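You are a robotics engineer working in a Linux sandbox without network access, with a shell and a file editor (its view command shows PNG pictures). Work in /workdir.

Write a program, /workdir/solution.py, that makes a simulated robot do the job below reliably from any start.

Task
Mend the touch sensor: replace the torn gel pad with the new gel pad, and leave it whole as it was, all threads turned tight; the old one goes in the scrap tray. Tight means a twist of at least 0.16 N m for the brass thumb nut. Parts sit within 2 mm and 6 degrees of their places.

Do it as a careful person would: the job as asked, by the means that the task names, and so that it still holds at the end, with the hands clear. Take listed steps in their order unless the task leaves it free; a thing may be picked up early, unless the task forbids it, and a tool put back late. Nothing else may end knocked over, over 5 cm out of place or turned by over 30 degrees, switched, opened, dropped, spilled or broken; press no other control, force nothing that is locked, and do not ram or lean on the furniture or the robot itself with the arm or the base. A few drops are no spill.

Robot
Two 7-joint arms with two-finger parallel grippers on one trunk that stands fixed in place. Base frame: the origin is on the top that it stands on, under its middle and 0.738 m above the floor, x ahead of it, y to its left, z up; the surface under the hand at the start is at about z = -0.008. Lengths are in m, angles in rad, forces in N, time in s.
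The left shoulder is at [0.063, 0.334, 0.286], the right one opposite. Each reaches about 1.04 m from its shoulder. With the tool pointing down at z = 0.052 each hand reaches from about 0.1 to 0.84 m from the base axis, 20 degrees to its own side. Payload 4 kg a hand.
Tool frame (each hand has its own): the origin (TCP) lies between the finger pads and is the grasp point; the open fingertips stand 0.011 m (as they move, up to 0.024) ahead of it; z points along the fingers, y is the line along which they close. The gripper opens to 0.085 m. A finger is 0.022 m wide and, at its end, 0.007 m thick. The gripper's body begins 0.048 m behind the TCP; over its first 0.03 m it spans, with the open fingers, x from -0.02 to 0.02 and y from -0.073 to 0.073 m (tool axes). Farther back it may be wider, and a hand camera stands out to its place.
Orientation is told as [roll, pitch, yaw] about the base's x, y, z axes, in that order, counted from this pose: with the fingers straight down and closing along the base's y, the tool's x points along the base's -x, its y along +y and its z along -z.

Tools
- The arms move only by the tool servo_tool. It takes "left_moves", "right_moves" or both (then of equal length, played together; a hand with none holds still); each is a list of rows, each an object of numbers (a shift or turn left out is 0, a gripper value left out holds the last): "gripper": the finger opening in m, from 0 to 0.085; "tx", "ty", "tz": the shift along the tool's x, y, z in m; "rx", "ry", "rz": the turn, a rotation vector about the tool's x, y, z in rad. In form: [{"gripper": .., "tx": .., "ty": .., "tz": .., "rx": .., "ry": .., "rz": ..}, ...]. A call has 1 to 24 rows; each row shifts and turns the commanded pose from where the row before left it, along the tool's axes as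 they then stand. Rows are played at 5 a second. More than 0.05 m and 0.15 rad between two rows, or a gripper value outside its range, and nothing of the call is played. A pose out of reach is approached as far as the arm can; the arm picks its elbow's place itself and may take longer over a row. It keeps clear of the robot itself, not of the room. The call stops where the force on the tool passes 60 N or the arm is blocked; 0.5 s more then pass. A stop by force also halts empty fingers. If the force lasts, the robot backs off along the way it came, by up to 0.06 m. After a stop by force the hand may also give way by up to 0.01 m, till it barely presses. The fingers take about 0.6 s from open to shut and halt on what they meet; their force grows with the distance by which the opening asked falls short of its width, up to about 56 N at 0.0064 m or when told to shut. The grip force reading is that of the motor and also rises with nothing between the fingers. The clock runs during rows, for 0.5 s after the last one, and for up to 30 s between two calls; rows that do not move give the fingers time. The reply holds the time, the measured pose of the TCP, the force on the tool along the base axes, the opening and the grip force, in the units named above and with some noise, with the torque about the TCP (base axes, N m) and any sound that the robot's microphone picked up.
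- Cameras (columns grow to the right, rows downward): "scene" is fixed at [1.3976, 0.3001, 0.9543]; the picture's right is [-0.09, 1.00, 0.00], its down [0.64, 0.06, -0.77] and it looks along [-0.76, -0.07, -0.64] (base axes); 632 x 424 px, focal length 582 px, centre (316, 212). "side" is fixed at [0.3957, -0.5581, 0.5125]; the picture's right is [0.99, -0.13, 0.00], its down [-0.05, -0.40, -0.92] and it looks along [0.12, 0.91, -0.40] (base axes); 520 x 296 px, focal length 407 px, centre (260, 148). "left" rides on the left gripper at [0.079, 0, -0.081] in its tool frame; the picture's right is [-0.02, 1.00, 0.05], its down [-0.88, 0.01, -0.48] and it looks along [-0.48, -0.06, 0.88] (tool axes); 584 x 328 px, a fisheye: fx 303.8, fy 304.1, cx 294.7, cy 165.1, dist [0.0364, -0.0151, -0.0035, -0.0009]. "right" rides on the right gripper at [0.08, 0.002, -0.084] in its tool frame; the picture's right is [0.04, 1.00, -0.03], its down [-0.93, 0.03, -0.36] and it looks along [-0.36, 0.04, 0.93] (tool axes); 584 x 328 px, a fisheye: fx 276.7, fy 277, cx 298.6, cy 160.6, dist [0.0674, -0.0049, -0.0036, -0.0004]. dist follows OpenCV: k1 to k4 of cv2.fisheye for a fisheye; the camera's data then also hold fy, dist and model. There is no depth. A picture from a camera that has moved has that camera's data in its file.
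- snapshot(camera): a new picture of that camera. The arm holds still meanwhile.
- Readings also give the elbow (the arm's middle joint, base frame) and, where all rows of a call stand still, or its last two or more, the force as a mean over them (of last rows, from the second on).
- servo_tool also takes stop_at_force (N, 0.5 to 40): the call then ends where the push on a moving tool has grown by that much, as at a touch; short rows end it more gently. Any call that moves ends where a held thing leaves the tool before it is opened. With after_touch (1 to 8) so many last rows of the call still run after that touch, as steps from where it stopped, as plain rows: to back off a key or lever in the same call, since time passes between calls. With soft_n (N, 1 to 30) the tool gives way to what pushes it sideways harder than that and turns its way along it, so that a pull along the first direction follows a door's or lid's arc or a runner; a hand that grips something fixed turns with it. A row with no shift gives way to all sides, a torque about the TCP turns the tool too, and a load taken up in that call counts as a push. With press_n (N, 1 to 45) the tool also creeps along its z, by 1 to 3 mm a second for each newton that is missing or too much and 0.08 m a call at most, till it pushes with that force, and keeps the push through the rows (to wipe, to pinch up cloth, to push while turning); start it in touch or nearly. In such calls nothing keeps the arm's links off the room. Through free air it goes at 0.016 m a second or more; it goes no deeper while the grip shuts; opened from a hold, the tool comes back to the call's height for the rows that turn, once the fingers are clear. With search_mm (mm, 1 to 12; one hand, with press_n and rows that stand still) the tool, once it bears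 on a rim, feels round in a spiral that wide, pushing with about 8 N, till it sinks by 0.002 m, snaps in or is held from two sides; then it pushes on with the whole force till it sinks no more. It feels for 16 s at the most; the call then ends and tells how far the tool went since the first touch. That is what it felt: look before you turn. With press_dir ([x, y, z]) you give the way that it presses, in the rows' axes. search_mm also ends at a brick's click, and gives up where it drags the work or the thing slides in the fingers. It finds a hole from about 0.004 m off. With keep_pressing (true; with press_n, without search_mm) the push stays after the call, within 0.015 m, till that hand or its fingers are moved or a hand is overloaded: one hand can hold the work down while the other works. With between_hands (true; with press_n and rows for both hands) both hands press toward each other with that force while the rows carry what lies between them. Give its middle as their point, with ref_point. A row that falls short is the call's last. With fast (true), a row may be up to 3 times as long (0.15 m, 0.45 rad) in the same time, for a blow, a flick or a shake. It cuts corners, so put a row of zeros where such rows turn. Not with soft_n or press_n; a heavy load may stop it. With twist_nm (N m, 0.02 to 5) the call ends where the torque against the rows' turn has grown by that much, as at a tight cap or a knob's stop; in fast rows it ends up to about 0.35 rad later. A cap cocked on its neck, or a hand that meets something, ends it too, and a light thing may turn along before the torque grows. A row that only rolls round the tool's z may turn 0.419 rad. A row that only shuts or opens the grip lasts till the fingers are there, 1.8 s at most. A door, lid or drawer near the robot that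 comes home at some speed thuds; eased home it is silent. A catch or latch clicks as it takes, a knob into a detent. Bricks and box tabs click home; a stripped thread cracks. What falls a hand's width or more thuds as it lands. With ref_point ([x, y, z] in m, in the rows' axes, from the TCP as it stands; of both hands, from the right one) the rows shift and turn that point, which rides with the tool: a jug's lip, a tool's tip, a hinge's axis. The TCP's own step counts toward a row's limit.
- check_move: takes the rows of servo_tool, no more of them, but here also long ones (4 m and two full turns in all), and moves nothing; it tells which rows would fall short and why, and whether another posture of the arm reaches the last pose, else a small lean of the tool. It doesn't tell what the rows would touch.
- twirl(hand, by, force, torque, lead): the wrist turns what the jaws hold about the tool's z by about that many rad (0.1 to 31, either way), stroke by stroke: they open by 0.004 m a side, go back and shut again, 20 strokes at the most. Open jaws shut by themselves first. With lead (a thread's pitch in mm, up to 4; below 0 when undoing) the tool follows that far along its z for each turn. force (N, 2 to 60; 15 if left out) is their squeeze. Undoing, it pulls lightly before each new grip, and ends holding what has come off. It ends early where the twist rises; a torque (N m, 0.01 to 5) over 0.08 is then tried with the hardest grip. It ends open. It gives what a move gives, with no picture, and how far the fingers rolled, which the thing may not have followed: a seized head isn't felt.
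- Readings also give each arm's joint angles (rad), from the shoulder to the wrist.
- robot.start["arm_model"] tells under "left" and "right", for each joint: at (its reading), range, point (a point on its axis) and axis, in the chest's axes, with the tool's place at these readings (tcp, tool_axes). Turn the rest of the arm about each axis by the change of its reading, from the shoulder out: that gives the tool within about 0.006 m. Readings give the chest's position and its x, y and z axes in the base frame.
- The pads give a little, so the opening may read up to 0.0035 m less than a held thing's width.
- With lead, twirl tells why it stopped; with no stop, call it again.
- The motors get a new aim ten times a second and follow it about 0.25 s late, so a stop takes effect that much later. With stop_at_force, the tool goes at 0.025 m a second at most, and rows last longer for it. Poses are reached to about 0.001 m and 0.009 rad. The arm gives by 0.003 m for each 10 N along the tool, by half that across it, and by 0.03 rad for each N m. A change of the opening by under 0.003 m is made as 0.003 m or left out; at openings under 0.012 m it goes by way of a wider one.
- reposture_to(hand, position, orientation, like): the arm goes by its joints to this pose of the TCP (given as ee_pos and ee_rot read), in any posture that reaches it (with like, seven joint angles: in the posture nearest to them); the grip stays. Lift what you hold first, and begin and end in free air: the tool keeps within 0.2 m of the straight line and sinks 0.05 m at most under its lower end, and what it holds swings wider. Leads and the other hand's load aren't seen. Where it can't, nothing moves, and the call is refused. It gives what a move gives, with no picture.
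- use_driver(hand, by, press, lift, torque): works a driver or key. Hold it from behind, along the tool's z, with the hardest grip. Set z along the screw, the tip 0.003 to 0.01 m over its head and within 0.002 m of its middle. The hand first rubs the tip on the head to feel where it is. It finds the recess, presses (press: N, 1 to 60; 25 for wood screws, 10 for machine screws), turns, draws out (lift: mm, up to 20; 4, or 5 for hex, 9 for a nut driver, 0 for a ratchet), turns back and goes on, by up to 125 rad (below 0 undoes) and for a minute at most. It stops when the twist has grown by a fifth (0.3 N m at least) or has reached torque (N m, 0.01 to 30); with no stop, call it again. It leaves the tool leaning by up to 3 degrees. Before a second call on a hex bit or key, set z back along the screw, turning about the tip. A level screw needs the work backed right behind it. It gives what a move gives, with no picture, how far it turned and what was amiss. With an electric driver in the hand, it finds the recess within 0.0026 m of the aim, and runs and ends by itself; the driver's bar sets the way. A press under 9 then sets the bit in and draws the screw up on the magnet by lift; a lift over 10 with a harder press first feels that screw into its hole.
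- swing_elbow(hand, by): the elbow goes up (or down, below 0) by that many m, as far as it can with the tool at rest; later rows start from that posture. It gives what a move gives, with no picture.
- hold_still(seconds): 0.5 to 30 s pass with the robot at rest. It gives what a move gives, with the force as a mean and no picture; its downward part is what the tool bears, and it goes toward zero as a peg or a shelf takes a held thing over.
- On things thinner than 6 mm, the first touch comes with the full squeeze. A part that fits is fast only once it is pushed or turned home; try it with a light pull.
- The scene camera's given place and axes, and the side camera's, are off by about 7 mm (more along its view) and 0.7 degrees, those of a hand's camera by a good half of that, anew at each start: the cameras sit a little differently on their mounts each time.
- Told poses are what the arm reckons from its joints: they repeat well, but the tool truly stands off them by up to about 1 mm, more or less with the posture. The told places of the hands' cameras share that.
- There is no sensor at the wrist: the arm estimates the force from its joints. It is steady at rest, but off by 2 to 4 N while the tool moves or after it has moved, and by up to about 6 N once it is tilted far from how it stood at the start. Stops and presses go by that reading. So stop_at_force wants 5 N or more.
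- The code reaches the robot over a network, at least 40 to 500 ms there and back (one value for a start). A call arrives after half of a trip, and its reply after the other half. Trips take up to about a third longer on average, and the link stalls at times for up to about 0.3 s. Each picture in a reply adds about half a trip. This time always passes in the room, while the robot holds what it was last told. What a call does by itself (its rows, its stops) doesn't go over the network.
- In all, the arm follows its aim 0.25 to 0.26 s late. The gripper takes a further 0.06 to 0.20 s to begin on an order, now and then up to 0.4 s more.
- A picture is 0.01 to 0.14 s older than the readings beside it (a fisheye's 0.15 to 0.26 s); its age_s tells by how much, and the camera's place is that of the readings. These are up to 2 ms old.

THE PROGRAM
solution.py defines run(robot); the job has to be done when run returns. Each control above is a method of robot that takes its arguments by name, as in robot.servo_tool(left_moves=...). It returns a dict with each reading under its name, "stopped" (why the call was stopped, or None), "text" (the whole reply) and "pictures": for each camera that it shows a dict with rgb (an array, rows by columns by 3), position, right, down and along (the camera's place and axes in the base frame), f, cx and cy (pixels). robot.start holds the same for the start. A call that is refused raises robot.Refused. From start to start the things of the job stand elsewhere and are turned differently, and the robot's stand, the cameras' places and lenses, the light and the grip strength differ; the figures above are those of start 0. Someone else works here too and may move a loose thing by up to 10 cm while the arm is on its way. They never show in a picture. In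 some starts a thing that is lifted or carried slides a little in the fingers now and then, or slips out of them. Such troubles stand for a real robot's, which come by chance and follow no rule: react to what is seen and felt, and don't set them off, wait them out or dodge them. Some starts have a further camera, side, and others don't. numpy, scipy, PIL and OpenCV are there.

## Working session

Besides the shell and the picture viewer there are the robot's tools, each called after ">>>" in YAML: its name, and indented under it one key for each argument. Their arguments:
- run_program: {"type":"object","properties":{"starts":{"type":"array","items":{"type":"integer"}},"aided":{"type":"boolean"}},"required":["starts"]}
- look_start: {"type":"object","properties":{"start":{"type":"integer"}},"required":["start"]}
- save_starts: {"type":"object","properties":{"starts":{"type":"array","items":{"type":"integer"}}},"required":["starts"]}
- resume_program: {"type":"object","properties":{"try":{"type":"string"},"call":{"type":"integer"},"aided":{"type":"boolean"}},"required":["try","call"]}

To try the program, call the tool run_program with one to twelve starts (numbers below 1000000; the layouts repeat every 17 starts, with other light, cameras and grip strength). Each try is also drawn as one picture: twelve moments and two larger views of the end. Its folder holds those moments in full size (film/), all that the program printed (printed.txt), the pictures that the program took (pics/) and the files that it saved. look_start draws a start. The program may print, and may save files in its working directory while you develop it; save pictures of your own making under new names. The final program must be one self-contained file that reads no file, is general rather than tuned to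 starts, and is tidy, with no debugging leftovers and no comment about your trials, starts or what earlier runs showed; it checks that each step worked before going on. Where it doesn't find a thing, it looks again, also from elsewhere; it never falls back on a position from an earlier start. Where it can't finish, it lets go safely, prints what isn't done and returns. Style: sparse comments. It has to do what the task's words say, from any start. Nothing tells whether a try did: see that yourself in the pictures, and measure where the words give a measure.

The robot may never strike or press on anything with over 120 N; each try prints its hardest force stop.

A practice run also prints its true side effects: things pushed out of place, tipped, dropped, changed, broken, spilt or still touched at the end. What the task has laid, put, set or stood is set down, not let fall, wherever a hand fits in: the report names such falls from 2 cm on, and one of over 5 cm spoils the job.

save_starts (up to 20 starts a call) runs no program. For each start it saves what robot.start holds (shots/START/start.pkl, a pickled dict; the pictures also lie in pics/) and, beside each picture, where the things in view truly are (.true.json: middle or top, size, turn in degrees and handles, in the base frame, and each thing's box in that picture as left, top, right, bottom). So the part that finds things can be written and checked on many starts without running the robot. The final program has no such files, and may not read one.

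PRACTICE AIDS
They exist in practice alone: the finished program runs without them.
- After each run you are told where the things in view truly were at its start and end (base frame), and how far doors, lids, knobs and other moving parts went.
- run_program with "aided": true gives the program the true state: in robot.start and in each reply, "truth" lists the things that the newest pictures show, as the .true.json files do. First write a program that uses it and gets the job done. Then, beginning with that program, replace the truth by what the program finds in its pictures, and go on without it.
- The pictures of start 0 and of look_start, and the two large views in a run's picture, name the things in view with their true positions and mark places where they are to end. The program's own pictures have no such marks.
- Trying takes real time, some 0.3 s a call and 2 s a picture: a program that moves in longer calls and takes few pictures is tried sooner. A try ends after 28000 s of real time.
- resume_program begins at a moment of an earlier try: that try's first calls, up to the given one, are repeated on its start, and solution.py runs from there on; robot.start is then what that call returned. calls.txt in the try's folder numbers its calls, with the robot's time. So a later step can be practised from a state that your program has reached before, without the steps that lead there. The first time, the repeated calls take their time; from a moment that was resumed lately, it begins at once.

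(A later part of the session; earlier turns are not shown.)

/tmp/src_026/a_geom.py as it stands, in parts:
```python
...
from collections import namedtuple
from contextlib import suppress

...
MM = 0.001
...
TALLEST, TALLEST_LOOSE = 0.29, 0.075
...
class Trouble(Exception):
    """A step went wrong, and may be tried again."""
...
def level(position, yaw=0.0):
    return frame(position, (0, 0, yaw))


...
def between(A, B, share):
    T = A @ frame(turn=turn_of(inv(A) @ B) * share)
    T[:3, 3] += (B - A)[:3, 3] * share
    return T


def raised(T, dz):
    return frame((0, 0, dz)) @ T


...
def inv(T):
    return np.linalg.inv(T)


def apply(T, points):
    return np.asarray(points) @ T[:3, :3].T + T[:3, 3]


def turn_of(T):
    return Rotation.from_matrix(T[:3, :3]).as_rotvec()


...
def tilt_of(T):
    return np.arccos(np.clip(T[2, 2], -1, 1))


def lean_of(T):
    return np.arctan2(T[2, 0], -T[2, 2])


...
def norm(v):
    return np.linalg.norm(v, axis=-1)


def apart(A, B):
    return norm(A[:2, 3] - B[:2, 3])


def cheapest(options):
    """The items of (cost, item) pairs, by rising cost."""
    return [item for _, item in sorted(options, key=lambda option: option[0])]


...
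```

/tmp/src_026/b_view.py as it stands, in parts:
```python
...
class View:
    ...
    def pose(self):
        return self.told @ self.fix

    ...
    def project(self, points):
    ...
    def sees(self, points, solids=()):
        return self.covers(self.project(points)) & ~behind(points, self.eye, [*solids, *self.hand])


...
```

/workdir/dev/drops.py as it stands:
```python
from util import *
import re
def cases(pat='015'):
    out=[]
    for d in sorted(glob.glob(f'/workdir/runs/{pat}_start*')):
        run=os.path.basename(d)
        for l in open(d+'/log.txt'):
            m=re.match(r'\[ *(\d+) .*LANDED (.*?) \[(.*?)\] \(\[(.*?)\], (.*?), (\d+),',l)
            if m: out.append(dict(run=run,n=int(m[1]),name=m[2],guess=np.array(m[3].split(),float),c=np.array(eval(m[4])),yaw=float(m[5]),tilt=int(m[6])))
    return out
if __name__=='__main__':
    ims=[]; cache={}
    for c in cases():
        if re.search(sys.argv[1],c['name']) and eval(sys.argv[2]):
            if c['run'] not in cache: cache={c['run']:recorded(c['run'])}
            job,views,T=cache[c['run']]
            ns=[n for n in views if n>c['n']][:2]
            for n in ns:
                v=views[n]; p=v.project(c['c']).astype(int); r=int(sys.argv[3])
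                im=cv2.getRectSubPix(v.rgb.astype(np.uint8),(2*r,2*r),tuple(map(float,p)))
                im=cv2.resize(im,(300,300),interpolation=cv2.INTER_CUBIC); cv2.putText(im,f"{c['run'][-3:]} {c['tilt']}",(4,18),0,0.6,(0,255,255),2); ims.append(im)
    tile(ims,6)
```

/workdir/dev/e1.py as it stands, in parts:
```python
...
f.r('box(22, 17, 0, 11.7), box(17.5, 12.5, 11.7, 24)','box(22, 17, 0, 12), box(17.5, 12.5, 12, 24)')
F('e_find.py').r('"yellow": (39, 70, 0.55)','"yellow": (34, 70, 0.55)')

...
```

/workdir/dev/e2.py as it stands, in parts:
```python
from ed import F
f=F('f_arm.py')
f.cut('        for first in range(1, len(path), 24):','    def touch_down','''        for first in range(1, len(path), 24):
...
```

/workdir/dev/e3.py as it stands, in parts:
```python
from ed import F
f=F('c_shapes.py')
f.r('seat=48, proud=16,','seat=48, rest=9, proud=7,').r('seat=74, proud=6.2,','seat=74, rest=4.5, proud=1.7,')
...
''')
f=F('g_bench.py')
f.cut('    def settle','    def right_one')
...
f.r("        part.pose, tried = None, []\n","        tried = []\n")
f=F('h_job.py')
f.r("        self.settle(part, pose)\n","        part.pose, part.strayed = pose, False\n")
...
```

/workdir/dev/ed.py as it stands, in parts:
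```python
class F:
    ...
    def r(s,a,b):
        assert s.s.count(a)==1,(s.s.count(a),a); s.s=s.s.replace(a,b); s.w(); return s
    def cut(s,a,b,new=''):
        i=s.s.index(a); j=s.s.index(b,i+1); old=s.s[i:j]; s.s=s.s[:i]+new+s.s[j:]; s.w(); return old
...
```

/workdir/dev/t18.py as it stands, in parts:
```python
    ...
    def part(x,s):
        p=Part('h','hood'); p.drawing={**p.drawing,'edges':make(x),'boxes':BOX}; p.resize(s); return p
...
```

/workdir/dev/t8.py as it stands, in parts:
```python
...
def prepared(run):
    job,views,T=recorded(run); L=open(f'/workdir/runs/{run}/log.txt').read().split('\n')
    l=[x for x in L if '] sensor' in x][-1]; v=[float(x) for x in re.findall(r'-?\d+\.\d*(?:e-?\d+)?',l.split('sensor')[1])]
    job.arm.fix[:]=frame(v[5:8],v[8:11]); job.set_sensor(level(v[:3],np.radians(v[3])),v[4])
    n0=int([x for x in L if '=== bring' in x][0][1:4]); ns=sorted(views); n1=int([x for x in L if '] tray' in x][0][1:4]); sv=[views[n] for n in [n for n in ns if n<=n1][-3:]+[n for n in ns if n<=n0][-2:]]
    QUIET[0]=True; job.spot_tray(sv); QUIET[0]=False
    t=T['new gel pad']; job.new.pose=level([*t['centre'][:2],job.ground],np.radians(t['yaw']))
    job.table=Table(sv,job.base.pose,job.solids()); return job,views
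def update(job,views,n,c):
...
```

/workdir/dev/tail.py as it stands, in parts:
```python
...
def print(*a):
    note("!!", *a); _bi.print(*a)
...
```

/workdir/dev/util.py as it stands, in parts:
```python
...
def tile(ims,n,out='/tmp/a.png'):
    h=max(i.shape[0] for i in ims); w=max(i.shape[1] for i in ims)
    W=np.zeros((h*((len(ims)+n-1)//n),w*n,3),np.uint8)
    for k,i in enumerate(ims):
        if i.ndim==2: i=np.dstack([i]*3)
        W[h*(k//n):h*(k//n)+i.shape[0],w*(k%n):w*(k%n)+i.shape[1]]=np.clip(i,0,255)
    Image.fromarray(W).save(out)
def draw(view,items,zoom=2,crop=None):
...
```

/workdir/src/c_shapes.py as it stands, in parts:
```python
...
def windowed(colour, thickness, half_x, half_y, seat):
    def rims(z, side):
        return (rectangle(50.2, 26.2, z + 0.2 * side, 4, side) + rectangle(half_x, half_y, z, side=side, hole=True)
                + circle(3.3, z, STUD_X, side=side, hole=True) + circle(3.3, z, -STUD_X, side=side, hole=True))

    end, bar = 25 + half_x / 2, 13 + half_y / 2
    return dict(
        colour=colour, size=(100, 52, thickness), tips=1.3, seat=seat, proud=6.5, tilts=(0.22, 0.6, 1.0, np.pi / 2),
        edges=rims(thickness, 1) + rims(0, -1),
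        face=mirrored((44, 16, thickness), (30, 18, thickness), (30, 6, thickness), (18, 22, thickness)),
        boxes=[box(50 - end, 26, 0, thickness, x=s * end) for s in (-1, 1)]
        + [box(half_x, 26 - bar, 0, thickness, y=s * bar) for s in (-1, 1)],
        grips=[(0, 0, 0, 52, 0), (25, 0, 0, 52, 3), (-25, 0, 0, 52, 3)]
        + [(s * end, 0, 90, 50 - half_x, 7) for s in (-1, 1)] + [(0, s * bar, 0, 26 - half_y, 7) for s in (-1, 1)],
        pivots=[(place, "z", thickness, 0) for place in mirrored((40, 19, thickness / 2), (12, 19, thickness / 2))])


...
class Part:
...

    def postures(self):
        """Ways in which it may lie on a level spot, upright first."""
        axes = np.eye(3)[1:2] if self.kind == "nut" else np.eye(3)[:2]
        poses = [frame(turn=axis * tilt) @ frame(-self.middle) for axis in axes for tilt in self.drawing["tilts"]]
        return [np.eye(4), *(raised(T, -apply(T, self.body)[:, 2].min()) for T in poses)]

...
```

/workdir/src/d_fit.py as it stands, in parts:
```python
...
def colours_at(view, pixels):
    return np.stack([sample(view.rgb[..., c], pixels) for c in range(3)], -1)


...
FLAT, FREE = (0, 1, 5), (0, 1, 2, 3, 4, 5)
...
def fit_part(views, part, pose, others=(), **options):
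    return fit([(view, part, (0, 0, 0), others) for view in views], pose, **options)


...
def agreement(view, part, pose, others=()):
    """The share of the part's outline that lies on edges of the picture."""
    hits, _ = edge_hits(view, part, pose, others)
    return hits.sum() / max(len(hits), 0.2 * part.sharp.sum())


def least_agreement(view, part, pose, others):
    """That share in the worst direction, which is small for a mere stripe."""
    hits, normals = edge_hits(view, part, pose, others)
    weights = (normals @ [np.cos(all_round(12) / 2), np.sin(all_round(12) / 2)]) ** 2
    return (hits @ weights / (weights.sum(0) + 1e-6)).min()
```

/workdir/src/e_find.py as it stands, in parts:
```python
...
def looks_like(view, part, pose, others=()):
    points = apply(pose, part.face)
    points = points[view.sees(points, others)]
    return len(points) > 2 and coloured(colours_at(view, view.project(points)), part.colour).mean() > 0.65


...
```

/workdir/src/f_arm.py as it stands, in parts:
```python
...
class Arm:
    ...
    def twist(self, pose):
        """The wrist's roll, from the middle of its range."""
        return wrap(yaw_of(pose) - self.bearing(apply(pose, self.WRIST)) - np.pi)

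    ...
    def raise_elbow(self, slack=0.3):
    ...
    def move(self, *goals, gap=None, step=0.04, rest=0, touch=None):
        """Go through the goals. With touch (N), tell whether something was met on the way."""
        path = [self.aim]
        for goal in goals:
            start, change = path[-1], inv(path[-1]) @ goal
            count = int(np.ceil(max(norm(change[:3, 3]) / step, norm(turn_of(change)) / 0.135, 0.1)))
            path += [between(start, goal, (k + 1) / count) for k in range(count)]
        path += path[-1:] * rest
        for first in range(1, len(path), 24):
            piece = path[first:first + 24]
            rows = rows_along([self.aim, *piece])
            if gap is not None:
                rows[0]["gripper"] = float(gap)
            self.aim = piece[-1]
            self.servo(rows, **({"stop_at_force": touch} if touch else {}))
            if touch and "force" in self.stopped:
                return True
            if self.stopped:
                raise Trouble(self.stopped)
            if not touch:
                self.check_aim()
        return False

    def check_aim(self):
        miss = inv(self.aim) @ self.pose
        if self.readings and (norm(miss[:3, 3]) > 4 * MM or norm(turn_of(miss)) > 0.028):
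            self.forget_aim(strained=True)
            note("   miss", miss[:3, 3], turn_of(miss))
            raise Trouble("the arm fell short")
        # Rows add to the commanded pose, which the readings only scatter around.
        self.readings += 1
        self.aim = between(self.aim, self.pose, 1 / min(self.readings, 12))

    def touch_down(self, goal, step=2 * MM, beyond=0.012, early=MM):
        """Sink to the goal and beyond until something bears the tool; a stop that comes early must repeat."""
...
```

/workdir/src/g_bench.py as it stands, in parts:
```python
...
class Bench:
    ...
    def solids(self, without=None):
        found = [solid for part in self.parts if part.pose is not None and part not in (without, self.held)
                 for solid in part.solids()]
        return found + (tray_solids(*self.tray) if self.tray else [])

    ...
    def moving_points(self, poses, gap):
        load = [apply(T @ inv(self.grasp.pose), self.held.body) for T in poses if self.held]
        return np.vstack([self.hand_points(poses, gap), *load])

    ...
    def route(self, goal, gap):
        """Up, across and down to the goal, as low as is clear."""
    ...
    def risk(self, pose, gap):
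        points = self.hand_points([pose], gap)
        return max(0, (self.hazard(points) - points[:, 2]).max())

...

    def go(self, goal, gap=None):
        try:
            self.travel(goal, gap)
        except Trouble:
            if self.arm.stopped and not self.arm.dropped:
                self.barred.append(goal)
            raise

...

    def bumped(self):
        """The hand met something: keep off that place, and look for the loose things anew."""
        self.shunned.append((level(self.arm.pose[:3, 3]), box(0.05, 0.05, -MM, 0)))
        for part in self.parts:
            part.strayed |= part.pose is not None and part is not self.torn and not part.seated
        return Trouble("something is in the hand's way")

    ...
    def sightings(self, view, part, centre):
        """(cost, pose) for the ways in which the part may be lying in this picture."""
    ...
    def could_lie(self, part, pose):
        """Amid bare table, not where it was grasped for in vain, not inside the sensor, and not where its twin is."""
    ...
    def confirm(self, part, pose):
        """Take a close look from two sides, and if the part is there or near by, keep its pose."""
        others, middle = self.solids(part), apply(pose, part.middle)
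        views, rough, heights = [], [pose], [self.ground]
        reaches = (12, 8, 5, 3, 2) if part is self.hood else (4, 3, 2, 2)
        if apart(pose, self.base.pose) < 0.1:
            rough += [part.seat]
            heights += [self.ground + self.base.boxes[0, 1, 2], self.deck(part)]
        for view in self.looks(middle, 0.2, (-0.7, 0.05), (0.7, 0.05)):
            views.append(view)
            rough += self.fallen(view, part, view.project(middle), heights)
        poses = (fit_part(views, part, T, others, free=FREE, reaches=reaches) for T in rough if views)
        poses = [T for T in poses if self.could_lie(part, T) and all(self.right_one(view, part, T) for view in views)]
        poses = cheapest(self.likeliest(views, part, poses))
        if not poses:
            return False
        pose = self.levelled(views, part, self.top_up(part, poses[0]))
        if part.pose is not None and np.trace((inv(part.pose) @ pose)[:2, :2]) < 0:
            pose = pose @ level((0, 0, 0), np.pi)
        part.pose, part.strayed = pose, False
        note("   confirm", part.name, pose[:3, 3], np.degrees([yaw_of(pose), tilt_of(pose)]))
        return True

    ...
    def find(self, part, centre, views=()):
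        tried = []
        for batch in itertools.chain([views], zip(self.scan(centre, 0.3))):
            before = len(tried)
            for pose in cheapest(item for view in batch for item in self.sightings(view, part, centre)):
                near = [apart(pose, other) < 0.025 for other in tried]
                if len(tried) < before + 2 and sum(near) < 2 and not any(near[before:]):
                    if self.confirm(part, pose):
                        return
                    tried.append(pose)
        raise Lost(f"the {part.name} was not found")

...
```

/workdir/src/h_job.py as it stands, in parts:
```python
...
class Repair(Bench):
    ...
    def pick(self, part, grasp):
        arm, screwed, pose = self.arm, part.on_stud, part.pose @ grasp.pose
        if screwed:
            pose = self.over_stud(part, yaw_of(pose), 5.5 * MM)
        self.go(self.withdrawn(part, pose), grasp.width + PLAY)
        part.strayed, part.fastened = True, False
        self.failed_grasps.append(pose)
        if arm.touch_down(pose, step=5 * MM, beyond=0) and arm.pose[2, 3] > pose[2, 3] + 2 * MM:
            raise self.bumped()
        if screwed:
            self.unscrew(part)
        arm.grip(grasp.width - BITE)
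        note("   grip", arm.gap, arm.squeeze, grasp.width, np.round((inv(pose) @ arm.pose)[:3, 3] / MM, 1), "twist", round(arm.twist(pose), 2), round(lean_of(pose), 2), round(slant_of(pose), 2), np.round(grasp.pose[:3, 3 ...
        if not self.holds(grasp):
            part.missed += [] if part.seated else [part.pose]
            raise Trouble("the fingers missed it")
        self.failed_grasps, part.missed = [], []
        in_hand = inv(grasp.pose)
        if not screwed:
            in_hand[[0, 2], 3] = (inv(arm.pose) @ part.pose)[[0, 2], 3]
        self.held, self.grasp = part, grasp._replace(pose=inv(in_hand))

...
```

```bash
cd /workdir; tail -22 runs/027_start117/log.txt | cut -c1-230; echo; grep -v "  check" runs/027_start109/log.txt | tail -12 | cut -c1-230; echo; grep -v "  check" runs/027_start112/log.txt | tail -32 | cut -c1-200
```

```text
[100  215.4] inspect first thumb nut [0.92 0.89 0.86] [0.1482 0.0238 0.0684] [0.  0.  0.6] 0.0000
[103  296.3]    twirl {'by': -31.0, 'lead': -1.0, 'force': 30} [0.1485 0.0227 0.1008] 0.0328  : -16.40
[105  365.3]    twirl {'by': -31.0, 'lead': -1.0, 'force': 30} [0.1478 0.0232 0.1002] 0.0332  : -12.56
[107  371.4]    pull 0.0000  : [0.0, -0.4, -11.1] | rig
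[110  442.9]    twirl {'by': -31.0, 'lead': -1.0, 'force': 30} [0.1483 0.0231 0.1044] 0.0328  : -12.56
[112  448.9]    pull 0.1000  : [0.6, 0.1, -12.8] | righ
[115  471.0]    twirl {'by': -31.0, 'lead': -1.0, 'force': 30} [0.1491 0.022  0.1072] 0.0224 it has come off its thread and is still held : -3.142
[116  472.6]    grip 0.0224 90.2000 0.0229 [-1.6  1.1 -9.5] twist 0.0900 0.0000 0.0000 [ 0.  0. 27.]
[117  476.8]    pull 29.9000  : [1.1, -1.6, -1.7] | righ
[119  480.6]    HEARD : thud | stopped in row 10 (right hand): t
[119  480.6] !! first thumb nut: stopped in row 10 (right hand): the held thing left the tool; the commanded pose is now the measured one
[131  505.4]    likeliest 2 first thumb nut []
[134  511.2]    likeliest 1 first thumb nut [((0.87), ([ 0.0263,  0.0527, -0.0016]), 0), ((0.83), ([ 0.0222,  0.0528, -0.0156]), 11), ((0.81), ([ 0.0219,  0.0529, -0.0223]), 5)]
[135  511.2]    check right hand would fall short: row 5, 6 (row 5: the arm would meet the robot's body; short by 0.04 m and 0.122 rad; no clear posture reaches the last po [0.0073 0.0436 0.1038]
[136  511.2]    check right hand would fall short: row 6, 7, 8 (row 6: the arm would meet the robot's body; short by 0.023 m and 0.122 rad; no clear posture reaches the las [0.0053 0.0538 0.1038]
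[143  525.9]    likeliest 2 first thumb nut [((0.84), ([ 0.0267,  0.0524, -0.0013]), 179), ((0.84), ([ 0.0267,  0.0523, -0.0014]), 179), ((0.54), ([0.0261, 0.0543, 0.0006]), 90)]
[143  525.9]    confirm first thumb nut [0.0267 0.0522 0.0062] [135.8029 180.    ]
[144  525.9]    risk 0.0366
[150  542.5]    grip 0.0116 0.0000 0.0229 [-13.   -0.1 -50. ] twist -0.4900 -0.2600 -0.0000 [ -6.   0. -11.]
[150  542.5] !! first thumb nut: the fingers missed it
[152  546.4]    miss [-0.0133 -0.0002 -0.05  ] [ 0.0019  0.0038 -0.0004]
[152  546.4] !!  above exception, another exception occurred: |  | Traceback (most recent call last): |   File "solution.py", line 1784, in run |     try: _run(r) |          ~~~~^^^ |   File "solution.py", line 1797, in _run |    

[150  687.1] === drop clamp plate
[156  693.5] inspect clamp plate [0.99 0.95 0.93] [0.5201 0.2683 0.0661] [ 0.5 -0.1  0. ] -0.0000
[159  700.3]    grip 0.0545 37.9000 0.0542 [-0.3  0.1  0.1] twist 0.8300 -0.4000 0.0000 [ 8. -0. 25.]
[160  704.4]    pull 29.6000  : [0.4, -0.9, -1.7] | left
[162  706.5] stopped in row 5 (left hand): the held thing left the tool; the commanded pose is now the measured one
[173  727.7]    likeliest 2 clamp plate []
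[176  737.2]    likeliest 1 clamp plate [((1.0), ([0.4287, 0.3312, 0.0015]), 0), ((1.0), ([0.4287, 0.3312, 0.0015]), 0), ((1.0), ([0.4287, 0.3312, 0.0015]), 0)]
[184  758.1]    likeliest 2 clamp plate [((1.0), ([0.4286, 0.331 , 0.0021]), 0), ((1.0), ([0.4286, 0.331 , 0.0021]), 0), ((1.0), ([0.4286, 0.331 , 0.0021]), 0)]
[184  758.1]    confirm clamp plate [ 0.4285  0.331  -0.0027] [59.2449  0.    ]
[184  758.1] !! LANDED clamp plate [0.4285 0.331  0.0015] 0 [([0.422, 0.331, 0.014], 169)]
[184  758.1] === drop light ring
[184  758.1] !! Traceback (most recent call last): |   File "solution.py", line 1784, in run |     try: _run(r) |          ~~~~^^^ |   File "solution.py", line 1819, in _run |     job.inspect(part, grasp); job.pick(part, grasp); j

[238  780.9] inspect light ring [0.9  0.87 0.84] [ 0.32    0.1146 -0.0052] [ 0.5 -0.3 -0. ] -0.1000
[238  780.9] !!    RECOVERED [([0.321, 0.115, 0.0], 0)]
[238  780.9] === drop clamp plate
[247  792.6] inspect clamp plate [0.99 0.96 0.93] [ 0.6654  0.3252 -0.0052] [ 0.6 -0.2  0. ] 0.1000
[251  799.8]    grip 0.0335 41.4000 0.0338 [ 1.7  0.5 -0.3] twist -0.9600 0.6000 -0.0000 [37. 13. 27.]
[259  815.8] dropped (test)
[269  830.7]    likeliest 2 clamp plate []
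[272  835.9]    likeliest 1 clamp plate [((0.55), ([ 0.3191,  0.4613, -0.0009]), 0), ((0.5), ([ 0.3871,  0.5381, -0.0009]), 0), ((0.49), ([0.5033, 0.3599, 0.0456]), 89)]
[280  853.3]    likeliest 2 clamp plate []
[289  870.3]    likeliest 2 clamp plate []
[293  877.1]    likeliest 1 clamp plate [((0.72), ([0.5076, 0.3561, 0.0166]), 87), ((0.51), ([0.4981, 0.3627, 0.0439]), 90), ((0.51), ([0.5554, 0.3803, 0.0674]), 10)]
[301  897.2]    likeliest 2 clamp plate []
[309  915.9]    likeliest 2 clamp plate []
[313  927.5]    likeliest 1 clamp plate [((0.62), ([ 0.2888,  0.4166, -0.0009]), 0), ((0.53), ([ 0.4413,  0.6341, -0.0009]), 0), ((0.51), ([ 0.4363,  0.6205, -0.0009]), 0)]
[323  948.9]    likeliest 2 clamp plate []
[334  969.7]    likeliest 2 clamp plate []
[338  978.3]    likeliest 1 clamp plate [((0.54), ([0.5044, 0.8125, 0.0388]), 64), ((0.54), ([0.5617, 0.378 , 0.0787]), 4), ((0.53), ([0.5125, 0.789 , 0.0361]), 64)]
[344  995.8]    likeliest 1 clamp plate []
[353 1012.8]    likeliest 2 clamp plate []
[357 1022.0]    likeliest 1 clamp plate [((0.62), ([ 0.5445,  0.3655, -0.0009]), 0)]
[361 1029.7]    likeliest 1 clamp plate [((0.55), ([ 0.3616,  0.5239, -0.0009]), 0), ((0.53), ([0.6034, 0.4511, 0.0857]), 15), ((0.53), ([ 0.3616,  0.5241, -0.0009]), 0)]
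[370 1049.5]    likeliest 2 clamp plate []
[378 1066.5]    likeliest 2 clamp plate []
[382 1075.6]    likeliest 1 clamp plate [((0.55), ([ 0.3263,  0.4321, -0.0009]), 0)]
[388 1087.5]    likeliest 2 clamp plate []
[392 1096.0]    likeliest 1 clamp plate [((0.92), ([0.4689, 0.3638, 0.0241]), 101), ((0.92), ([0.4689, 0.3638, 0.0242]), 101), ((0.92), ([0.4689, 0.3638, 0.0242]), 79)]
[400 1116.5]    likeliest 2 clamp plate []
[408 1130.1]    likeliest 2 clamp plate []
[413 1141.7]    likeliest 1 clamp plate [((0.6), ([0.5511, 0.4158, 0.0784]), 7), ((0.58), ([0.549 , 0.4111, 0.092 ]), 15), ((0.58), ([0.5506, 0.4153, 0.0813]), 6)]
[421 1159.3]    likeliest 2 clamp plate []
[429 1177.1]    likeliest 2 clamp plate []
[429 1177.1] !! LOST the clamp plate was not found [([0.469, 0.366, 0.024], 78)]
```

```bash
cd /workdir; grep -v "  check" runs/027_start108/log.txt | tail -58 | cut -c1-200
```

```text
[295  867.1]    confirm light ring [0.4908 0.2075 0.0358] [-139.1403   61.7297]
[295  867.1] !! LANDED light ring [0.488  0.2051 0.0378] 62 [([0.488, 0.205, 0.038], 118)]
[295  867.1] === bring light ring put_aside
[302  888.8]    grip 0.0485 33.5000 0.0482 [-0.6  0.2  0.5] twist -1.8000 -0.4800 -0.0100 [-12.   0.  26.]
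[310  910.8]    touch at 0.4000 [-0.5 -1. ]
[315  915.6] inspect light ring [0.97 0.94 0.91] [ 0.6006  0.1306 -0.0054] [-0.3  0.3  0. ] -0.3000
[315  915.6] !!    RECOVERED [([0.601, 0.131, -0.001], 180)]
[315  915.6] === drop clamp plate
[323  926.2] inspect clamp plate [1.   0.97 0.94] [ 0.362   0.2054 -0.0054] [0.2 0.1 0. ] -0.0000
[327  934.6]    grip 0.0290 34.6000 0.0292 [-0.3 -0.3  0.1] twist -0.2600 -0.4000 0.0000 [-32.  -9.  28.]
[334  949.6] dropped (test)
[345  968.4]    likeliest 2 clamp plate [((1.0), ([0.4934, 0.1522, 0.0035]), 12), ((1.0), ([0.4934, 0.1522, 0.0035]), 12), ((1.0), ([0.4934, 0.1522, 0.0035]), 12)]
[345  968.4]    confirm clamp plate [ 0.4938  0.1529 -0.0002] [144.3502  12.0703]
[345  968.4] !! LANDED clamp plate [0.4934 0.1522 0.0035] 12 [([0.493, 0.153, 0.004], 12)]
[345  968.4] === bring clamp plate put_aside
[351  986.1]    grip 0.0290 34.6000 0.0292 [-0.1 -0.4  0.1] twist 1.3600 0.0100 -0.0100 [-32.  -5.  27.]
[357 1001.0]    touch at 0.0000 [-0.5 -0. ]
[362 1005.9] inspect clamp plate [1.   0.97 0.94] [ 0.3616  0.2067 -0.0054] [ 0.2 -0.2  0. ] -0.0000
[362 1005.9] !!    RECOVERED [([0.362, 0.207, -0.001], 0)]
[362 1005.9] === drop light ring
[370 1015.8] inspect light ring [0.92 0.89 0.86] [ 0.6007  0.1309 -0.0054] [0.3 0.1 0. ] -0.1000
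[374 1024.1]    grip 0.0251 33.7000 0.0257 [0.2 0.2 0.2] twist -0.5800 0.4000 0.0000 [-34.   9.  28.]
[380 1036.5] dropped (test)
[389 1051.5]    likeliest 2 light ring [((0.97), ([ 0.5675,  0.1556, -0.0006]), 1), ((0.97), ([ 0.5675,  0.1556, -0.0005]), 2), ((0.97), ([ 0.5675,  0.1556, -0.0005]), 2)]
[389 1051.5]    confirm light ring [ 0.5674  0.1555 -0.0054] [43.2099  0.    ]
[389 1051.5] !! LANDED light ring [ 0.5674  0.1555 -0.0012] 0 [([0.55, 0.177, 0.028], 123)]
[389 1051.5] === drop clamp plate
[396 1064.5] inspect clamp plate [1.   0.97 0.94] [ 0.3618  0.2067 -0.0054] [ 0.2 -0.   0. ] 0.0000
[400 1072.9]    grip 0.0485 34.7000 0.0482 [-0.2  0.2  0.3] twist 1.3800 0.2000 -0.0000 [-27.   0.  25.]
[408 1090.9] dropped (test)
[417 1107.8]    likeliest 2 clamp plate [((0.94), ([0.452 , 0.2511, 0.0033]), 8), ((0.94), ([0.4519, 0.2512, 0.0033]), 8), ((0.94), ([0.4519, 0.2512, 0.0033]), 8)]
[417 1107.8]    confirm clamp plate [ 0.4523  0.2507 -0.0003] [-151.1414    8.2711]
[417 1107.8] !! LANDED clamp plate [0.452  0.2511 0.0033] 8 [([0.362, 0.207, -0.001], 0)]
[417 1107.8] === bring clamp plate put_aside
[422 1121.5]    grip 0.0485 34.5000 0.0482 [-0.1 -0.5  0. ] twist 0.5600 -0.1700 0.1400 [19.  0. 25.]
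[427 1134.1]    touch at 0.3000 [ 0.1 -0. ]
[432 1138.9] inspect clamp plate [1.   0.97 0.94] [ 0.3615  0.2362 -0.0054] [0.2 0.3 0. ] -0.4000
[432 1138.9] !!    RECOVERED [([0.361, 0.237, -0.001], 0)]
[432 1138.9] === drop light ring
[440 1152.5] inspect light ring [0.94 0.91 0.88] [ 0.5671  0.1554 -0.0054] [-0.3  0.1 -0. ] 0.2000
[444 1160.9]    grip 0.0076 34.3000 0.0081 [ 0.9  0.1 -0.3] twist 1.4500 0.6000 -0.0000 [-14. -20.  28.]
[451 1176.6] dropped (test)
[462 1197.9]    likeliest 2 light ring []
[465 1206.8]    likeliest 1 light ring [((0.61), ([0.4972, 0.2644, 0.0259]), 54)]
[472 1223.9]    likeliest 2 light ring []
[475 1232.6]    likeliest 1 light ring [((0.68), ([0.497 , 0.2642, 0.0281]), 54), ((0.54), ([0.4988, 0.2623, 0.0364]), 54)]
[483 1251.5]    likeliest 2 light ring []
[487 1263.5]    likeliest 1 light ring [((0.94), ([0.4995, 0.2617, 0.0314]), 49), ((0.71), ([0.4974, 0.2639, 0.0281]), 55), ((0.71), ([0.4975, 0.2641, 0.0255]), 54)]
[491 1274.3]    likeliest 1 light ring [((0.67), ([0.4973, 0.2647, 0.0235]), 54), ((0.65), ([0.5002, 0.2625, 0.0366]), 55), ((0.59), ([0.4979, 0.2637, 0.0294]), 34)]
[495 1283.8]    likeliest 1 light ring []
[499 1292.0]    likeliest 1 light ring [((0.91), ([0.4996, 0.2631, 0.0347]), 50), ((0.82), ([0.5023, 0.2664, 0.0403]), 50), ((0.66), ([0.5143, 0.2765, 0.0657]), 45)]
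[508 1311.8]    likeliest 2 light ring []
[512 1322.4]    likeliest 1 light ring []
[515 1329.7]    likeliest 1 light ring [((0.6), ([0.4995, 0.2696, 0.0215]), 55), ((0.52), ([0.5143, 0.2693, 0.0289]), 57), ((0.51), ([0.5096, 0.2838, 0.0026]), 25)]
[523 1349.9]    likeliest 2 light ring []
[531 1369.6]    likeliest 2 light ring []
[535 1380.0]    likeliest 1 light ring []
[535 1380.0] !! LOST the light ring was not found [([0.499, 0.262, 0.033], 131)]
```

```bash
cd /workdir/dev; cat > t26.py <<'E'
from t8 import *
ims=[]
for run,name,n0,ns,c in (('027_start112','clamp plate',392,(269,400),(0.469,0.366,0.024)),('027_start108','light ring',487,(462,508),(0.499,0.262,0.033))):
    job,views=prepared(run); c=np.array(c); part=update(job,views,n0,dict(name=name,c=c,guess=c)); QUIET[0]=True
    P=[T for T in cheapest(job.sightings(views[n0],part,c)) if norm(apply(T,part.middle)-c)<0.01][0]; others=job.solids(part)
    for n in ns:
        near=[views[m] for m in sorted(views) if m<=n][-2:]
        T=fit_part(near,part,P,others,free=FREE,reaches=(4,3,2,2))
        print(run,n,apply(T,part.middle),np.degrees(tilt_of(T)),job.could_lie(part,T),[(round(float(agreement(v,part,T,others)),2),round(float(least_agreement(v,part,T,others)),2),looks_like(v,part,T,others)) for v in near])
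        for v in near:
            p=apply(T,part.face); hsv=cv2.cvtColor(np.float32(colours_at(v,v.project(p)))[None]/255,cv2.COLOR_RGB2HSV)[0]; print('   ',v.sees(p,others).sum(),np.median(hsv,0))
        ims+=[draw(v,[(part,T,others)],2,400) for v in near]
tile(ims,4)
E
python3 t26.py
```

```text
027_start112 269 [0.469  0.3649 0.024 ] 102.23197219664705 True [(0.95, 0.88, np.False_), (1.0, 1.0, np.True_)]
    16 [25.3892  0.241   0.3149]
    16 [23.7197  0.1789  0.3983]
027_start112 400 [0.4687 0.3652 0.0236] 102.35976487978546 True [(0.89, 0.77, np.False_), (0.81, 0.73, np.False_)]
    16 [25.6568  0.2062  0.5096]
    16 [20.1637  0.2768  0.24  ]
027_start108 462 [0.4992 0.2618 0.0332] 48.942677038555395 True [(0.91, 0.91, np.True_), (0.83, 0.77, np.True_)]
    16 [126.5301   0.4046   0.3417]
    16 [133.841    0.5533   0.3021]
027_start108 508 [0.4986 0.2617 0.0315] 48.79831276880576 True [(0.95, 0.95, np.True_), (0.9, 0.85, np.True_)]
    16 [130.1813   0.4441   0.356 ]
    16 [133.234    0.5387   0.3171]
```

View /tmp/a.png

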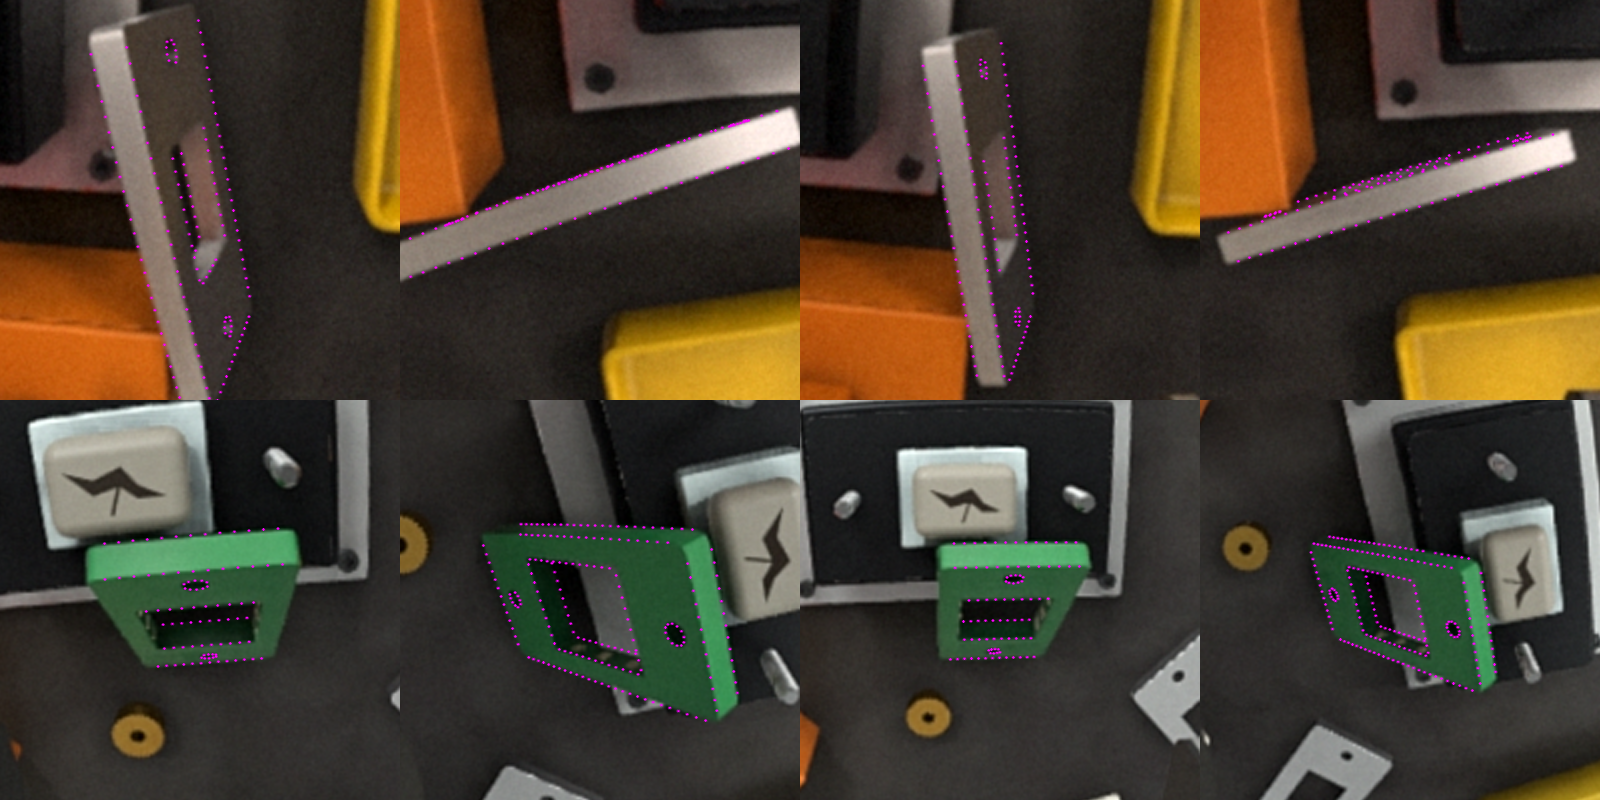

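```bash
cd /workdir; python3 - <<'E'
import sys; sys.path.insert(0,'dev')
from ed import F
a=F('a_geom.py'); a.r("from contextlib import suppress","from contextlib import contextmanager, suppress")
c=F('c_shapes.py')
c.r("""proud=6.5, tilts=(0.22, 0.6, 1.0, np.pi / 2),
        edges=rims(thickness, 1) + rims(0, -1),""","""proud=6.5,
        tilts=(0.22, 0.55, 0.8, 1.05, 1.3, np.pi / 2), edges=rims(thickness, 1) + rims(0, -1),""")
c.r("""    def postures(self):
""",'''    def lit_face(self, pose):
        """Points that show its colour: on the top, or on the upper rim of a thin part that stands steeply."""
        points, up = self.face, pose[2, :3]
        if self.thin and abs(up[2]) < 0.45:
            points = self.points[(self.walls @ up > 0.6) & (self.points @ up > 0.015)] * [1, 1, 0] + self.middle
        return apply(pose, points)

    def postures(self):
''')
e=F('e_find.py')
e.r("    points = apply(pose, part.face)\n","    points = part.lit_face(pose)\n")
g=F('g_bench.py')
g.r("reaches = (12, 8, 5, 3, 2) if part is self.hood else (4, 3, 2, 2)","reaches = (4, 3, 2, 2) if part.small else (7, 5, 3, 2, 2) if part.thin else (12, 8, 5, 3, 2)")
g.r("sum(near) < 2 and","sum(near) < 3 and")
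g.cut("    def go(self, goal, gap=None):","    def bumped(self):",'''    @contextmanager
    def heading_for(self, goal):
        """Remember a pose that the arm is kept from reaching."""
        try:
            yield
        except Trouble:
            if not self.arm.dropped:
                self.barred.append(goal)
            raise

    def go(self, goal, gap=None):
        arm, width = self.arm, gap or self.arm.gap
        way = self.route(goal, width)[:-1]
        lowest = self.moving_points([goal], width)[:, 2].min()
        wary = min(max(self.risk(goal, width), TALLEST_LOOSE - lowest), way[-1][2, 3] - goal[2, 3])
        with self.heading_for(goal):
            while len(way) > 2 and abs(arm.twist(goal) - arm.twist(arm.aim)) + 4 * apart(goal, arm.aim) > 1:
                arm.move(*way[:8], gap=gap)
                arm.raise_elbow()
                way = way[8:] or way[-1:]
            arm.move(*way, raised(goal, wary), gap=gap, rest=2)
            if lean_of(goal) > 0.7:
                arm.raise_elbow(0.5)
            if wary > MM and arm.move(goal, step=5 * MM, rest=2, touch=10):
                raise self.bumped()

''')
h=F('h_job.py')
h.r("""        if arm.touch_down(pose, step=5 * MM, beyond=0) and arm.pose[2, 3] > pose[2, 3] + 2 * MM:
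            raise self.bumped()
""","""        with self.heading_for(pose):
            if arm.touch_down(pose, step=5 * MM, beyond=0) and arm.pose[2, 3] > pose[2, 3] + 2 * MM:
                raise self.bumped()
""")
f=F('f_arm.py')
f.r("""            if not touch:
                self.check_aim()
        return False

    def check_aim(self):
        miss = inv(self.aim) @ self.pose
        if self.readings and (norm(miss[:3, 3]) > 4 * MM or norm(turn_of(miss)) > 0.028):
""","""            self.check_aim(2 if touch else 1)
            if not touch:
                # Rows add to the commanded pose, which the readings only scatter around.
                self.readings += 1
                self.aim = between(self.aim, self.pose, 1 / min(self.readings, 12))
        return False

    def check_aim(self, slack):
        miss = inv(self.aim) @ self.pose
        if self.readings and max(norm(miss[:3, 3]) / (4 * MM), norm(turn_of(miss)) / 0.028) > slack:
""")
f.r("""            raise Trouble("the arm fell short")
        # Rows add to the commanded pose, which the readings only scatter around.
        self.readings += 1
        self.aim = between(self.aim, self.pose, 1 / min(self.readings, 12))
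""","""            raise Trouble("the arm fell short")
""")
E
python3 dev/calls.py 027_start117 143 152 j 2>&1 | cut -c1-330; python3 - <<'E'
import pickle
c=pickle.load(open('/workdir/runs/027_start117/rec.pkl','rb'))
for n in (148,149,152): print(n,c[n][2]['stopped'],c[n][2]['text'][:400].replace('\n',' | '), '...', c[n][2]['text'][-200:].replace('\n',' | '))
E
```

```text
143 snapshot {'camera': 'right'} []
146 servo_tool {'right_moves': 15} [0.083, 0.0584, 0.1184] [0.002, -0.143, -1.672] [1.6, -1.5, -1.4] 0.0367 0.2 [1.403, 0.538, -0.148, 1.829, 0.086, 0.923, -0.122] []
147 servo_tool {'right_moves': 7} [0.0292, 0.057, 0.1012] [0.0, -0.26, -2.082] [-0.1, -0.2, -1.1] 0.0367 0.1 [1.478, 0.618, -0.105, 1.777, -0.079, 0.979, -0.461] []
148 servo_tool {'right_moves': 11, 'stop_at_force': 10} [0.0295, 0.0575, 0.0692] [0.0, -0.26, -2.08] [2.4, 0.2, -0.2] 0.0367 0.1 [1.48, 0.677, -0.106, 1.798, -0.077, 0.897, -0.456] ["right hand out of reach, approached as far as the arm can: row 8 (row 8: the arm would meet the robot's body; short by 0.005 m and 0.0 rad)"]
149 servo_tool {'right_moves': 9, 'stop_at_force': 7} [0.0295, 0.0576, 0.0694] [0.0, -0.26, -2.08] [2.4, 0.1, -0.2] 0.0367 0.1 [1.48, 0.677, -0.106, 1.798, -0.077, 0.897, -0.456] ["right hand out of reach, approached as far as the arm can: row 1 (row 1: the arm would meet the robot's body; short by 0.004 m and 0.0 rad)"]
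150 servo_tool {'right_moves': 3} [0.0296, 0.0576, 0.0693] [0.0, -0.26, -2.08] [2.4, 0.2, -0.2] 0.0116 0.0 [1.48, 0.677, -0.106, 1.798, -0.077, 0.897, -0.456] []
151 servo_tool {'right_moves': 3} [0.0296, 0.0576, 0.0693] [0.0, -0.26, -2.08] [2.5, 0.2, -0.2] 0.0257 0.2 [1.48, 0.677, -0.106, 1.798, -0.077, 0.897, -0.456] []
152 servo_tool {'right_moves': 5} [0.0294, 0.0574, 0.1094] [-0.002, -0.258, -2.08] [1.9, -2.2, -0.7] 0.0257 0.0 [1.475, 0.602, -0.112, 1.768, -0.075, 1.0, -0.466] []
148 None t: 539.4 | left_ee_pos: [0.5465, 0.3813, 0.7879] | left_ee_rot: [0.002, 1.2, -3.037] | left_contact_force: [-1.9, 0.2, 0.6] | left_moment: [0.0, -0.06, 0.23] | left_finger_gap: 0.0852 | left_grasp_force: 0.1 | left_joint angles: [-0.229, -0.105, -0.086, 1.002, -0.051, 1.044, 0.031] | left_elbow: [0.0149, 0.3251, 0.704] | right_ee_pos: [0.0295, 0.0575, 0.0692] | right_ee_rot: [0.0, -0.26, -2.08] | right_contact_force: [ ... dy; short by 0.005 m and 0.0 rad) | right joints allow a turn about the tool's z of: [0.873, -0.873] | chest position: [0.0001, 0.0, 0.2858] | chest axes: [[1.0, 0.0, 0.0], [0.0, 1.0, 0.0], [0.0, 0.0, 1.0]]
149 None t: 540.6 | left_ee_pos: [0.5465, 0.3813, 0.7879] | left_ee_rot: [0.002, 1.2, -3.037] | left_contact_force: [-1.9, 0.0, 0.5] | left_moment: [0.01, -0.09, 0.26] | left_finger_gap: 0.0852 | left_grasp_force: 0.1 | left_joint angles: [-0.229, -0.105, -0.086, 1.002, -0.051, 1.044, 0.031] | left_elbow: [0.0149, 0.3251, 0.704] | right_ee_pos: [0.0295, 0.0576, 0.0694] | right_ee_rot: [0.0, -0.26, -2.08] | right_contact_force:  ... dy; short by 0.004 m and 0.0 rad) | right joints allow a turn about the tool's z of: [0.873, -0.873] | chest position: [0.0001, 0.0, 0.2858] | chest axes: [[1.0, 0.0, 0.0], [0.0, 1.0, 0.0], [0.0, 0.0, 1.0]]
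152 None t: 546.4 | left_ee_pos: [0.5465, 0.3813, 0.7879] | left_ee_rot: [0.002, 1.2, -3.037] | left_contact_force: [-1.9, 0.2, 0.4] | left_moment: [0.0, -0.09, 0.25] | left_finger_gap: 0.0852 | left_grasp_force: 0.0 | left_joint angles: [-0.229, -0.105, -0.086, 1.002, -0.051, 1.044, 0.031] | left_elbow: [0.0149, 0.3251, 0.704] | right_ee_pos: [0.0294, 0.0574, 0.1094] | right_ee_rot: [-0.002, -0.258, -2.08] | right_contact_forc ... t_elbow: [0.0879, -0.0941, 0.633] | right joints allow a turn about the tool's z of: [2.967, -2.618] | chest position: [0.0001, 0.0, 0.2858] | chest axes: [[1.0, 0.0, 0.0], [0.0, 1.0, 0.0], [0.0, 0.0, 1.0]]
```

```bash
cd /workdir; grep -v "  check" runs/027_start107/log.txt | grep -A14 "LANDED light ring.* 6[05] " | cut -c1-200;  grep -v "  check" runs/027_start114/log.txt | grep -A8 "LANDED clamp.* 59 " | cut -c1-200; grep -v "  check" runs/027_start116/log.txt | grep -A8 "LANDED clamp.* 49 " | cut -c1-200; cd dev; cat > t27.py <<'E'
from t8 import *
for run,name,n0,ns,c in (('027_start112','clamp plate',392,(269,400),(0.469,0.366,0.024)),('027_start108','light ring',487,(462,472),(0.499,0.262,0.033))):
    job,views=prepared(run); c=np.array(c); part=update(job,views,n0,dict(name=name,c=c,guess=c))
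    for n in ns:
        near=[views[m] for m in sorted(views) if m<=n][-2:]; job.looks=lambda *a:near; t=time.time()
        print(job.confirm(part,level(c)),time.time()-t)
    for n in ((272,293,313,338) if '112' in run else (465,475)):
        t=time.time(); job.sightings(views[n],part,c); print(time.time()-t)
E
python3 t27.py
```

```text
[412 1173.8] !! LANDED light ring [0.4997 0.334  0.0284] 65 [([0.5, 0.335, 0.028], 65)]
[412 1173.8] === bring light ring put_aside
[417 1187.9]    touch at 9.2000 [1.3 1.3]
[419 1190.5]    grip 0.0166 0.0000 0.0279 [-0.1  0.2  0.8] twist 0.4900 -0.7300 -0.0100 [36.  9. 28.]
[419 1190.5] !! light ring: the fingers missed it
[429 1206.6]    likeliest 2 light ring [((0.96), ([0.52  , 0.3513, 0.0038]), 11), ((0.96), ([0.52  , 0.3513, 0.0038]), 11), ((0.96), ([0.52  , 0.3513, 0.0038]), 11)]
[429 1206.6]    confirm light ring [ 0.5193  0.3507 -0.0006] [135.7224  11.1496]
[435 1222.8]    grip 0.0278 73.7000 0.0279 [-0.2 -0.1  0.2] twist 0.6100 -0.1900 -0.0100 [36.  0. 25.]
[441 1237.0]    touch at 1.1000 [-0.3  0.6]
[442 1238.4]    touch at 1.3000 [1.2 0.8]
[447 1242.9] inspect light ring [0.86 0.83 0.8 ] [ 0.5515  0.2244 -0.0063] [-1.4  0.1  0. ] 0.0000
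[447 1242.9] !!    RECOVERED [([0.552, 0.225, -0.001], 0)]
[447 1242.9] === drop clamp plate
[457 1256.0] inspect clamp plate [1.   0.97 0.94] [ 0.6118  0.3598 -0.0063] [-0.  -0.5  0. ] 0.0000
[460 1262.3]    touch at 3.5000 [1.  0.3]
--
[503 1332.7] !! LANDED light ring [0.482  0.3584 0.0195] 60 [([0.482, 0.359, 0.019], 59)]
[503 1332.7] === bring light ring put_aside
[509 1349.0]    grip 0.0278 68.4000 0.0279 [0.2 0.5 0.1] twist 0.4600 -0.6400 -0.0000 [36.  9. 28.]
[515 1364.0]    touch at 0.6000 [0.1 0.4]
[520 1368.3] inspect light ring [0.92 0.89 0.86] [ 0.5513  0.2244 -0.0063] [-0.7 -0.4  0. ] 0.3000
[520 1368.3] !!    RECOVERED [([0.552, 0.225, -0.001], 0)]
[277 1026.5] !! LANDED clamp plate [0.5384 0.2465 0.0443] 59 [([0.538, 0.247, 0.044], 59)]
[277 1026.5] === bring clamp plate put_aside
[282 1043.4]    grip 0.0562 81.5000 0.0559 [-0.5  0.2 -0.3] twist 1.1800 0.6200 -0.0900 [-8.  0. 24.]
[288 1060.4]    touch at 0.1000 [-0.6  0.1]
[293 1065.7] inspect clamp plate [1.   0.97 0.94] [ 0.2669  0.0011 -0.0065] [-0.2  0.3  0. ] -0.1000
[293 1065.7] !!    RECOVERED [([0.267, 0.002, -0.002], 0)]
[293 1065.7] === drop light ring
[301 1078.3] inspect light ring [0.9  0.87 0.84] [ 0.7025  0.4058 -0.0065] [ 0.1 -0.3  0. ] -0.0000
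[305 1087.5]    grip 0.0292 73.4000 0.0298 [ 0.1  0.3 -0.1] twist 0.7600 0.4000 0.0000 [-39.   9.  28.]
[180  734.2] !! LANDED clamp plate [0.4387 0.2162 0.0373] 49 [([0.438, 0.216, 0.037], 49)]
[180  734.2] === bring clamp plate put_aside
[185  750.9]    grip 0.0522 49.6000 0.0517 [ 0.6 -0.6  0.4] twist 1.4400 0.4600 -0.0000 [ 8. -0. 25.]
[191  764.8]    touch at 1.2000 [1.3 1.1]
[192  766.3]    touch at 1.1000 [1.2 1. ]
[197  771.0] inspect clamp plate [1.   0.97 0.94] [ 0.6052  0.1723 -0.0038] [-0.7  0.1  0. ] 0.1000
[197  771.0] !!    RECOVERED [([0.605, 0.173, 0.001], 0)]
[197  771.0] === drop light ring
[197  771.0] !! Traceback (most recent call last): |   File "solution.py", line 1784, in run |     try: _run(r) |          ~~~~^^^ |   File "solution.py", line 1819, in _run |     job.inspect(part, gr
   likeliest 2 clamp plate [((0.91), ([0.4691, 0.3648, 0.0241]), 78), ((0.91), ([0.4691, 0.3648, 0.0241]), 78)]
   confirm clamp plate [0.4708 0.3686 0.0231] [-25.5026  77.6292]
True 5.143561124801636
   likeliest 2 clamp plate []
False 5.101168394088745
   likeliest 1 clamp plate [((0.55), ([ 0.3192,  0.462 , -0.0009]), 0), ((0.54), ([ 0.3807,  0.5423, -0.0009]), 0), ((0.47), ([0.5058, 0.3585, 0.0464]), 89)]
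7.845984935760498
   likeliest 1 clamp plate [((0.78), ([0.4982, 0.3603, 0.0156]), 93), ((0.72), ([0.5078, 0.356 , 0.0167]), 87), ((0.61), ([0.5132, 0.3534, 0.0165]), 94)]
7.556424617767334
   likeliest 1 clamp plate [((0.71), ([0.7309, 0.3116, 0.0099]), 62), ((0.62), ([ 0.2888,  0.4166, -0.0009]), 0), ((0.62), ([ 0.2888,  0.4166, -0.0009]), 0)]
9.832724571228027
   likeliest 1 clamp plate [((0.54), ([ 0.3827,  0.5473, -0.0009]), 0), ((0.54), ([0.5616, 0.378 , 0.0787]), 4), ((0.53), ([0.5512, 0.4115, 0.0974]), 72)]
11.596171617507935
   likeliest 2 light ring [((0.79), ([0.4992, 0.2618, 0.0332]), 49), ((0.79), ([0.4992, 0.2618, 0.0332]), 49), ((0.79), ([0.4992, 0.2618, 0.0332]), 49)]
   confirm light ring [0.5013 0.2595 0.0304] [-48.5782  48.9427]
True 12.961411476135254
   likeliest 2 light ring [((0.83), ([0.4991, 0.2618, 0.0326]), 49), ((0.83), ([0.4991, 0.2618, 0.0325]), 49), ((0.83), ([0.4992, 0.2618, 0.0325]), 49)]
   confirm light ring [0.5012 0.2594 0.0298] [-48.6546  48.8297]
True 12.095159530639648
   likeliest 1 light ring [((0.91), ([0.4994, 0.2619, 0.0324]), 49), ((0.91), ([0.4994, 0.2619, 0.0324]), 49), ((0.58), ([0.4977, 0.264 , 0.0344]), 50)]
7.023917198181152
   likeliest 1 light ring [((0.68), ([0.497 , 0.264 , 0.0274]), 54), ((0.5), ([0.4974, 0.263 , 0.0257]), 55)]
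5.786538362503052
```

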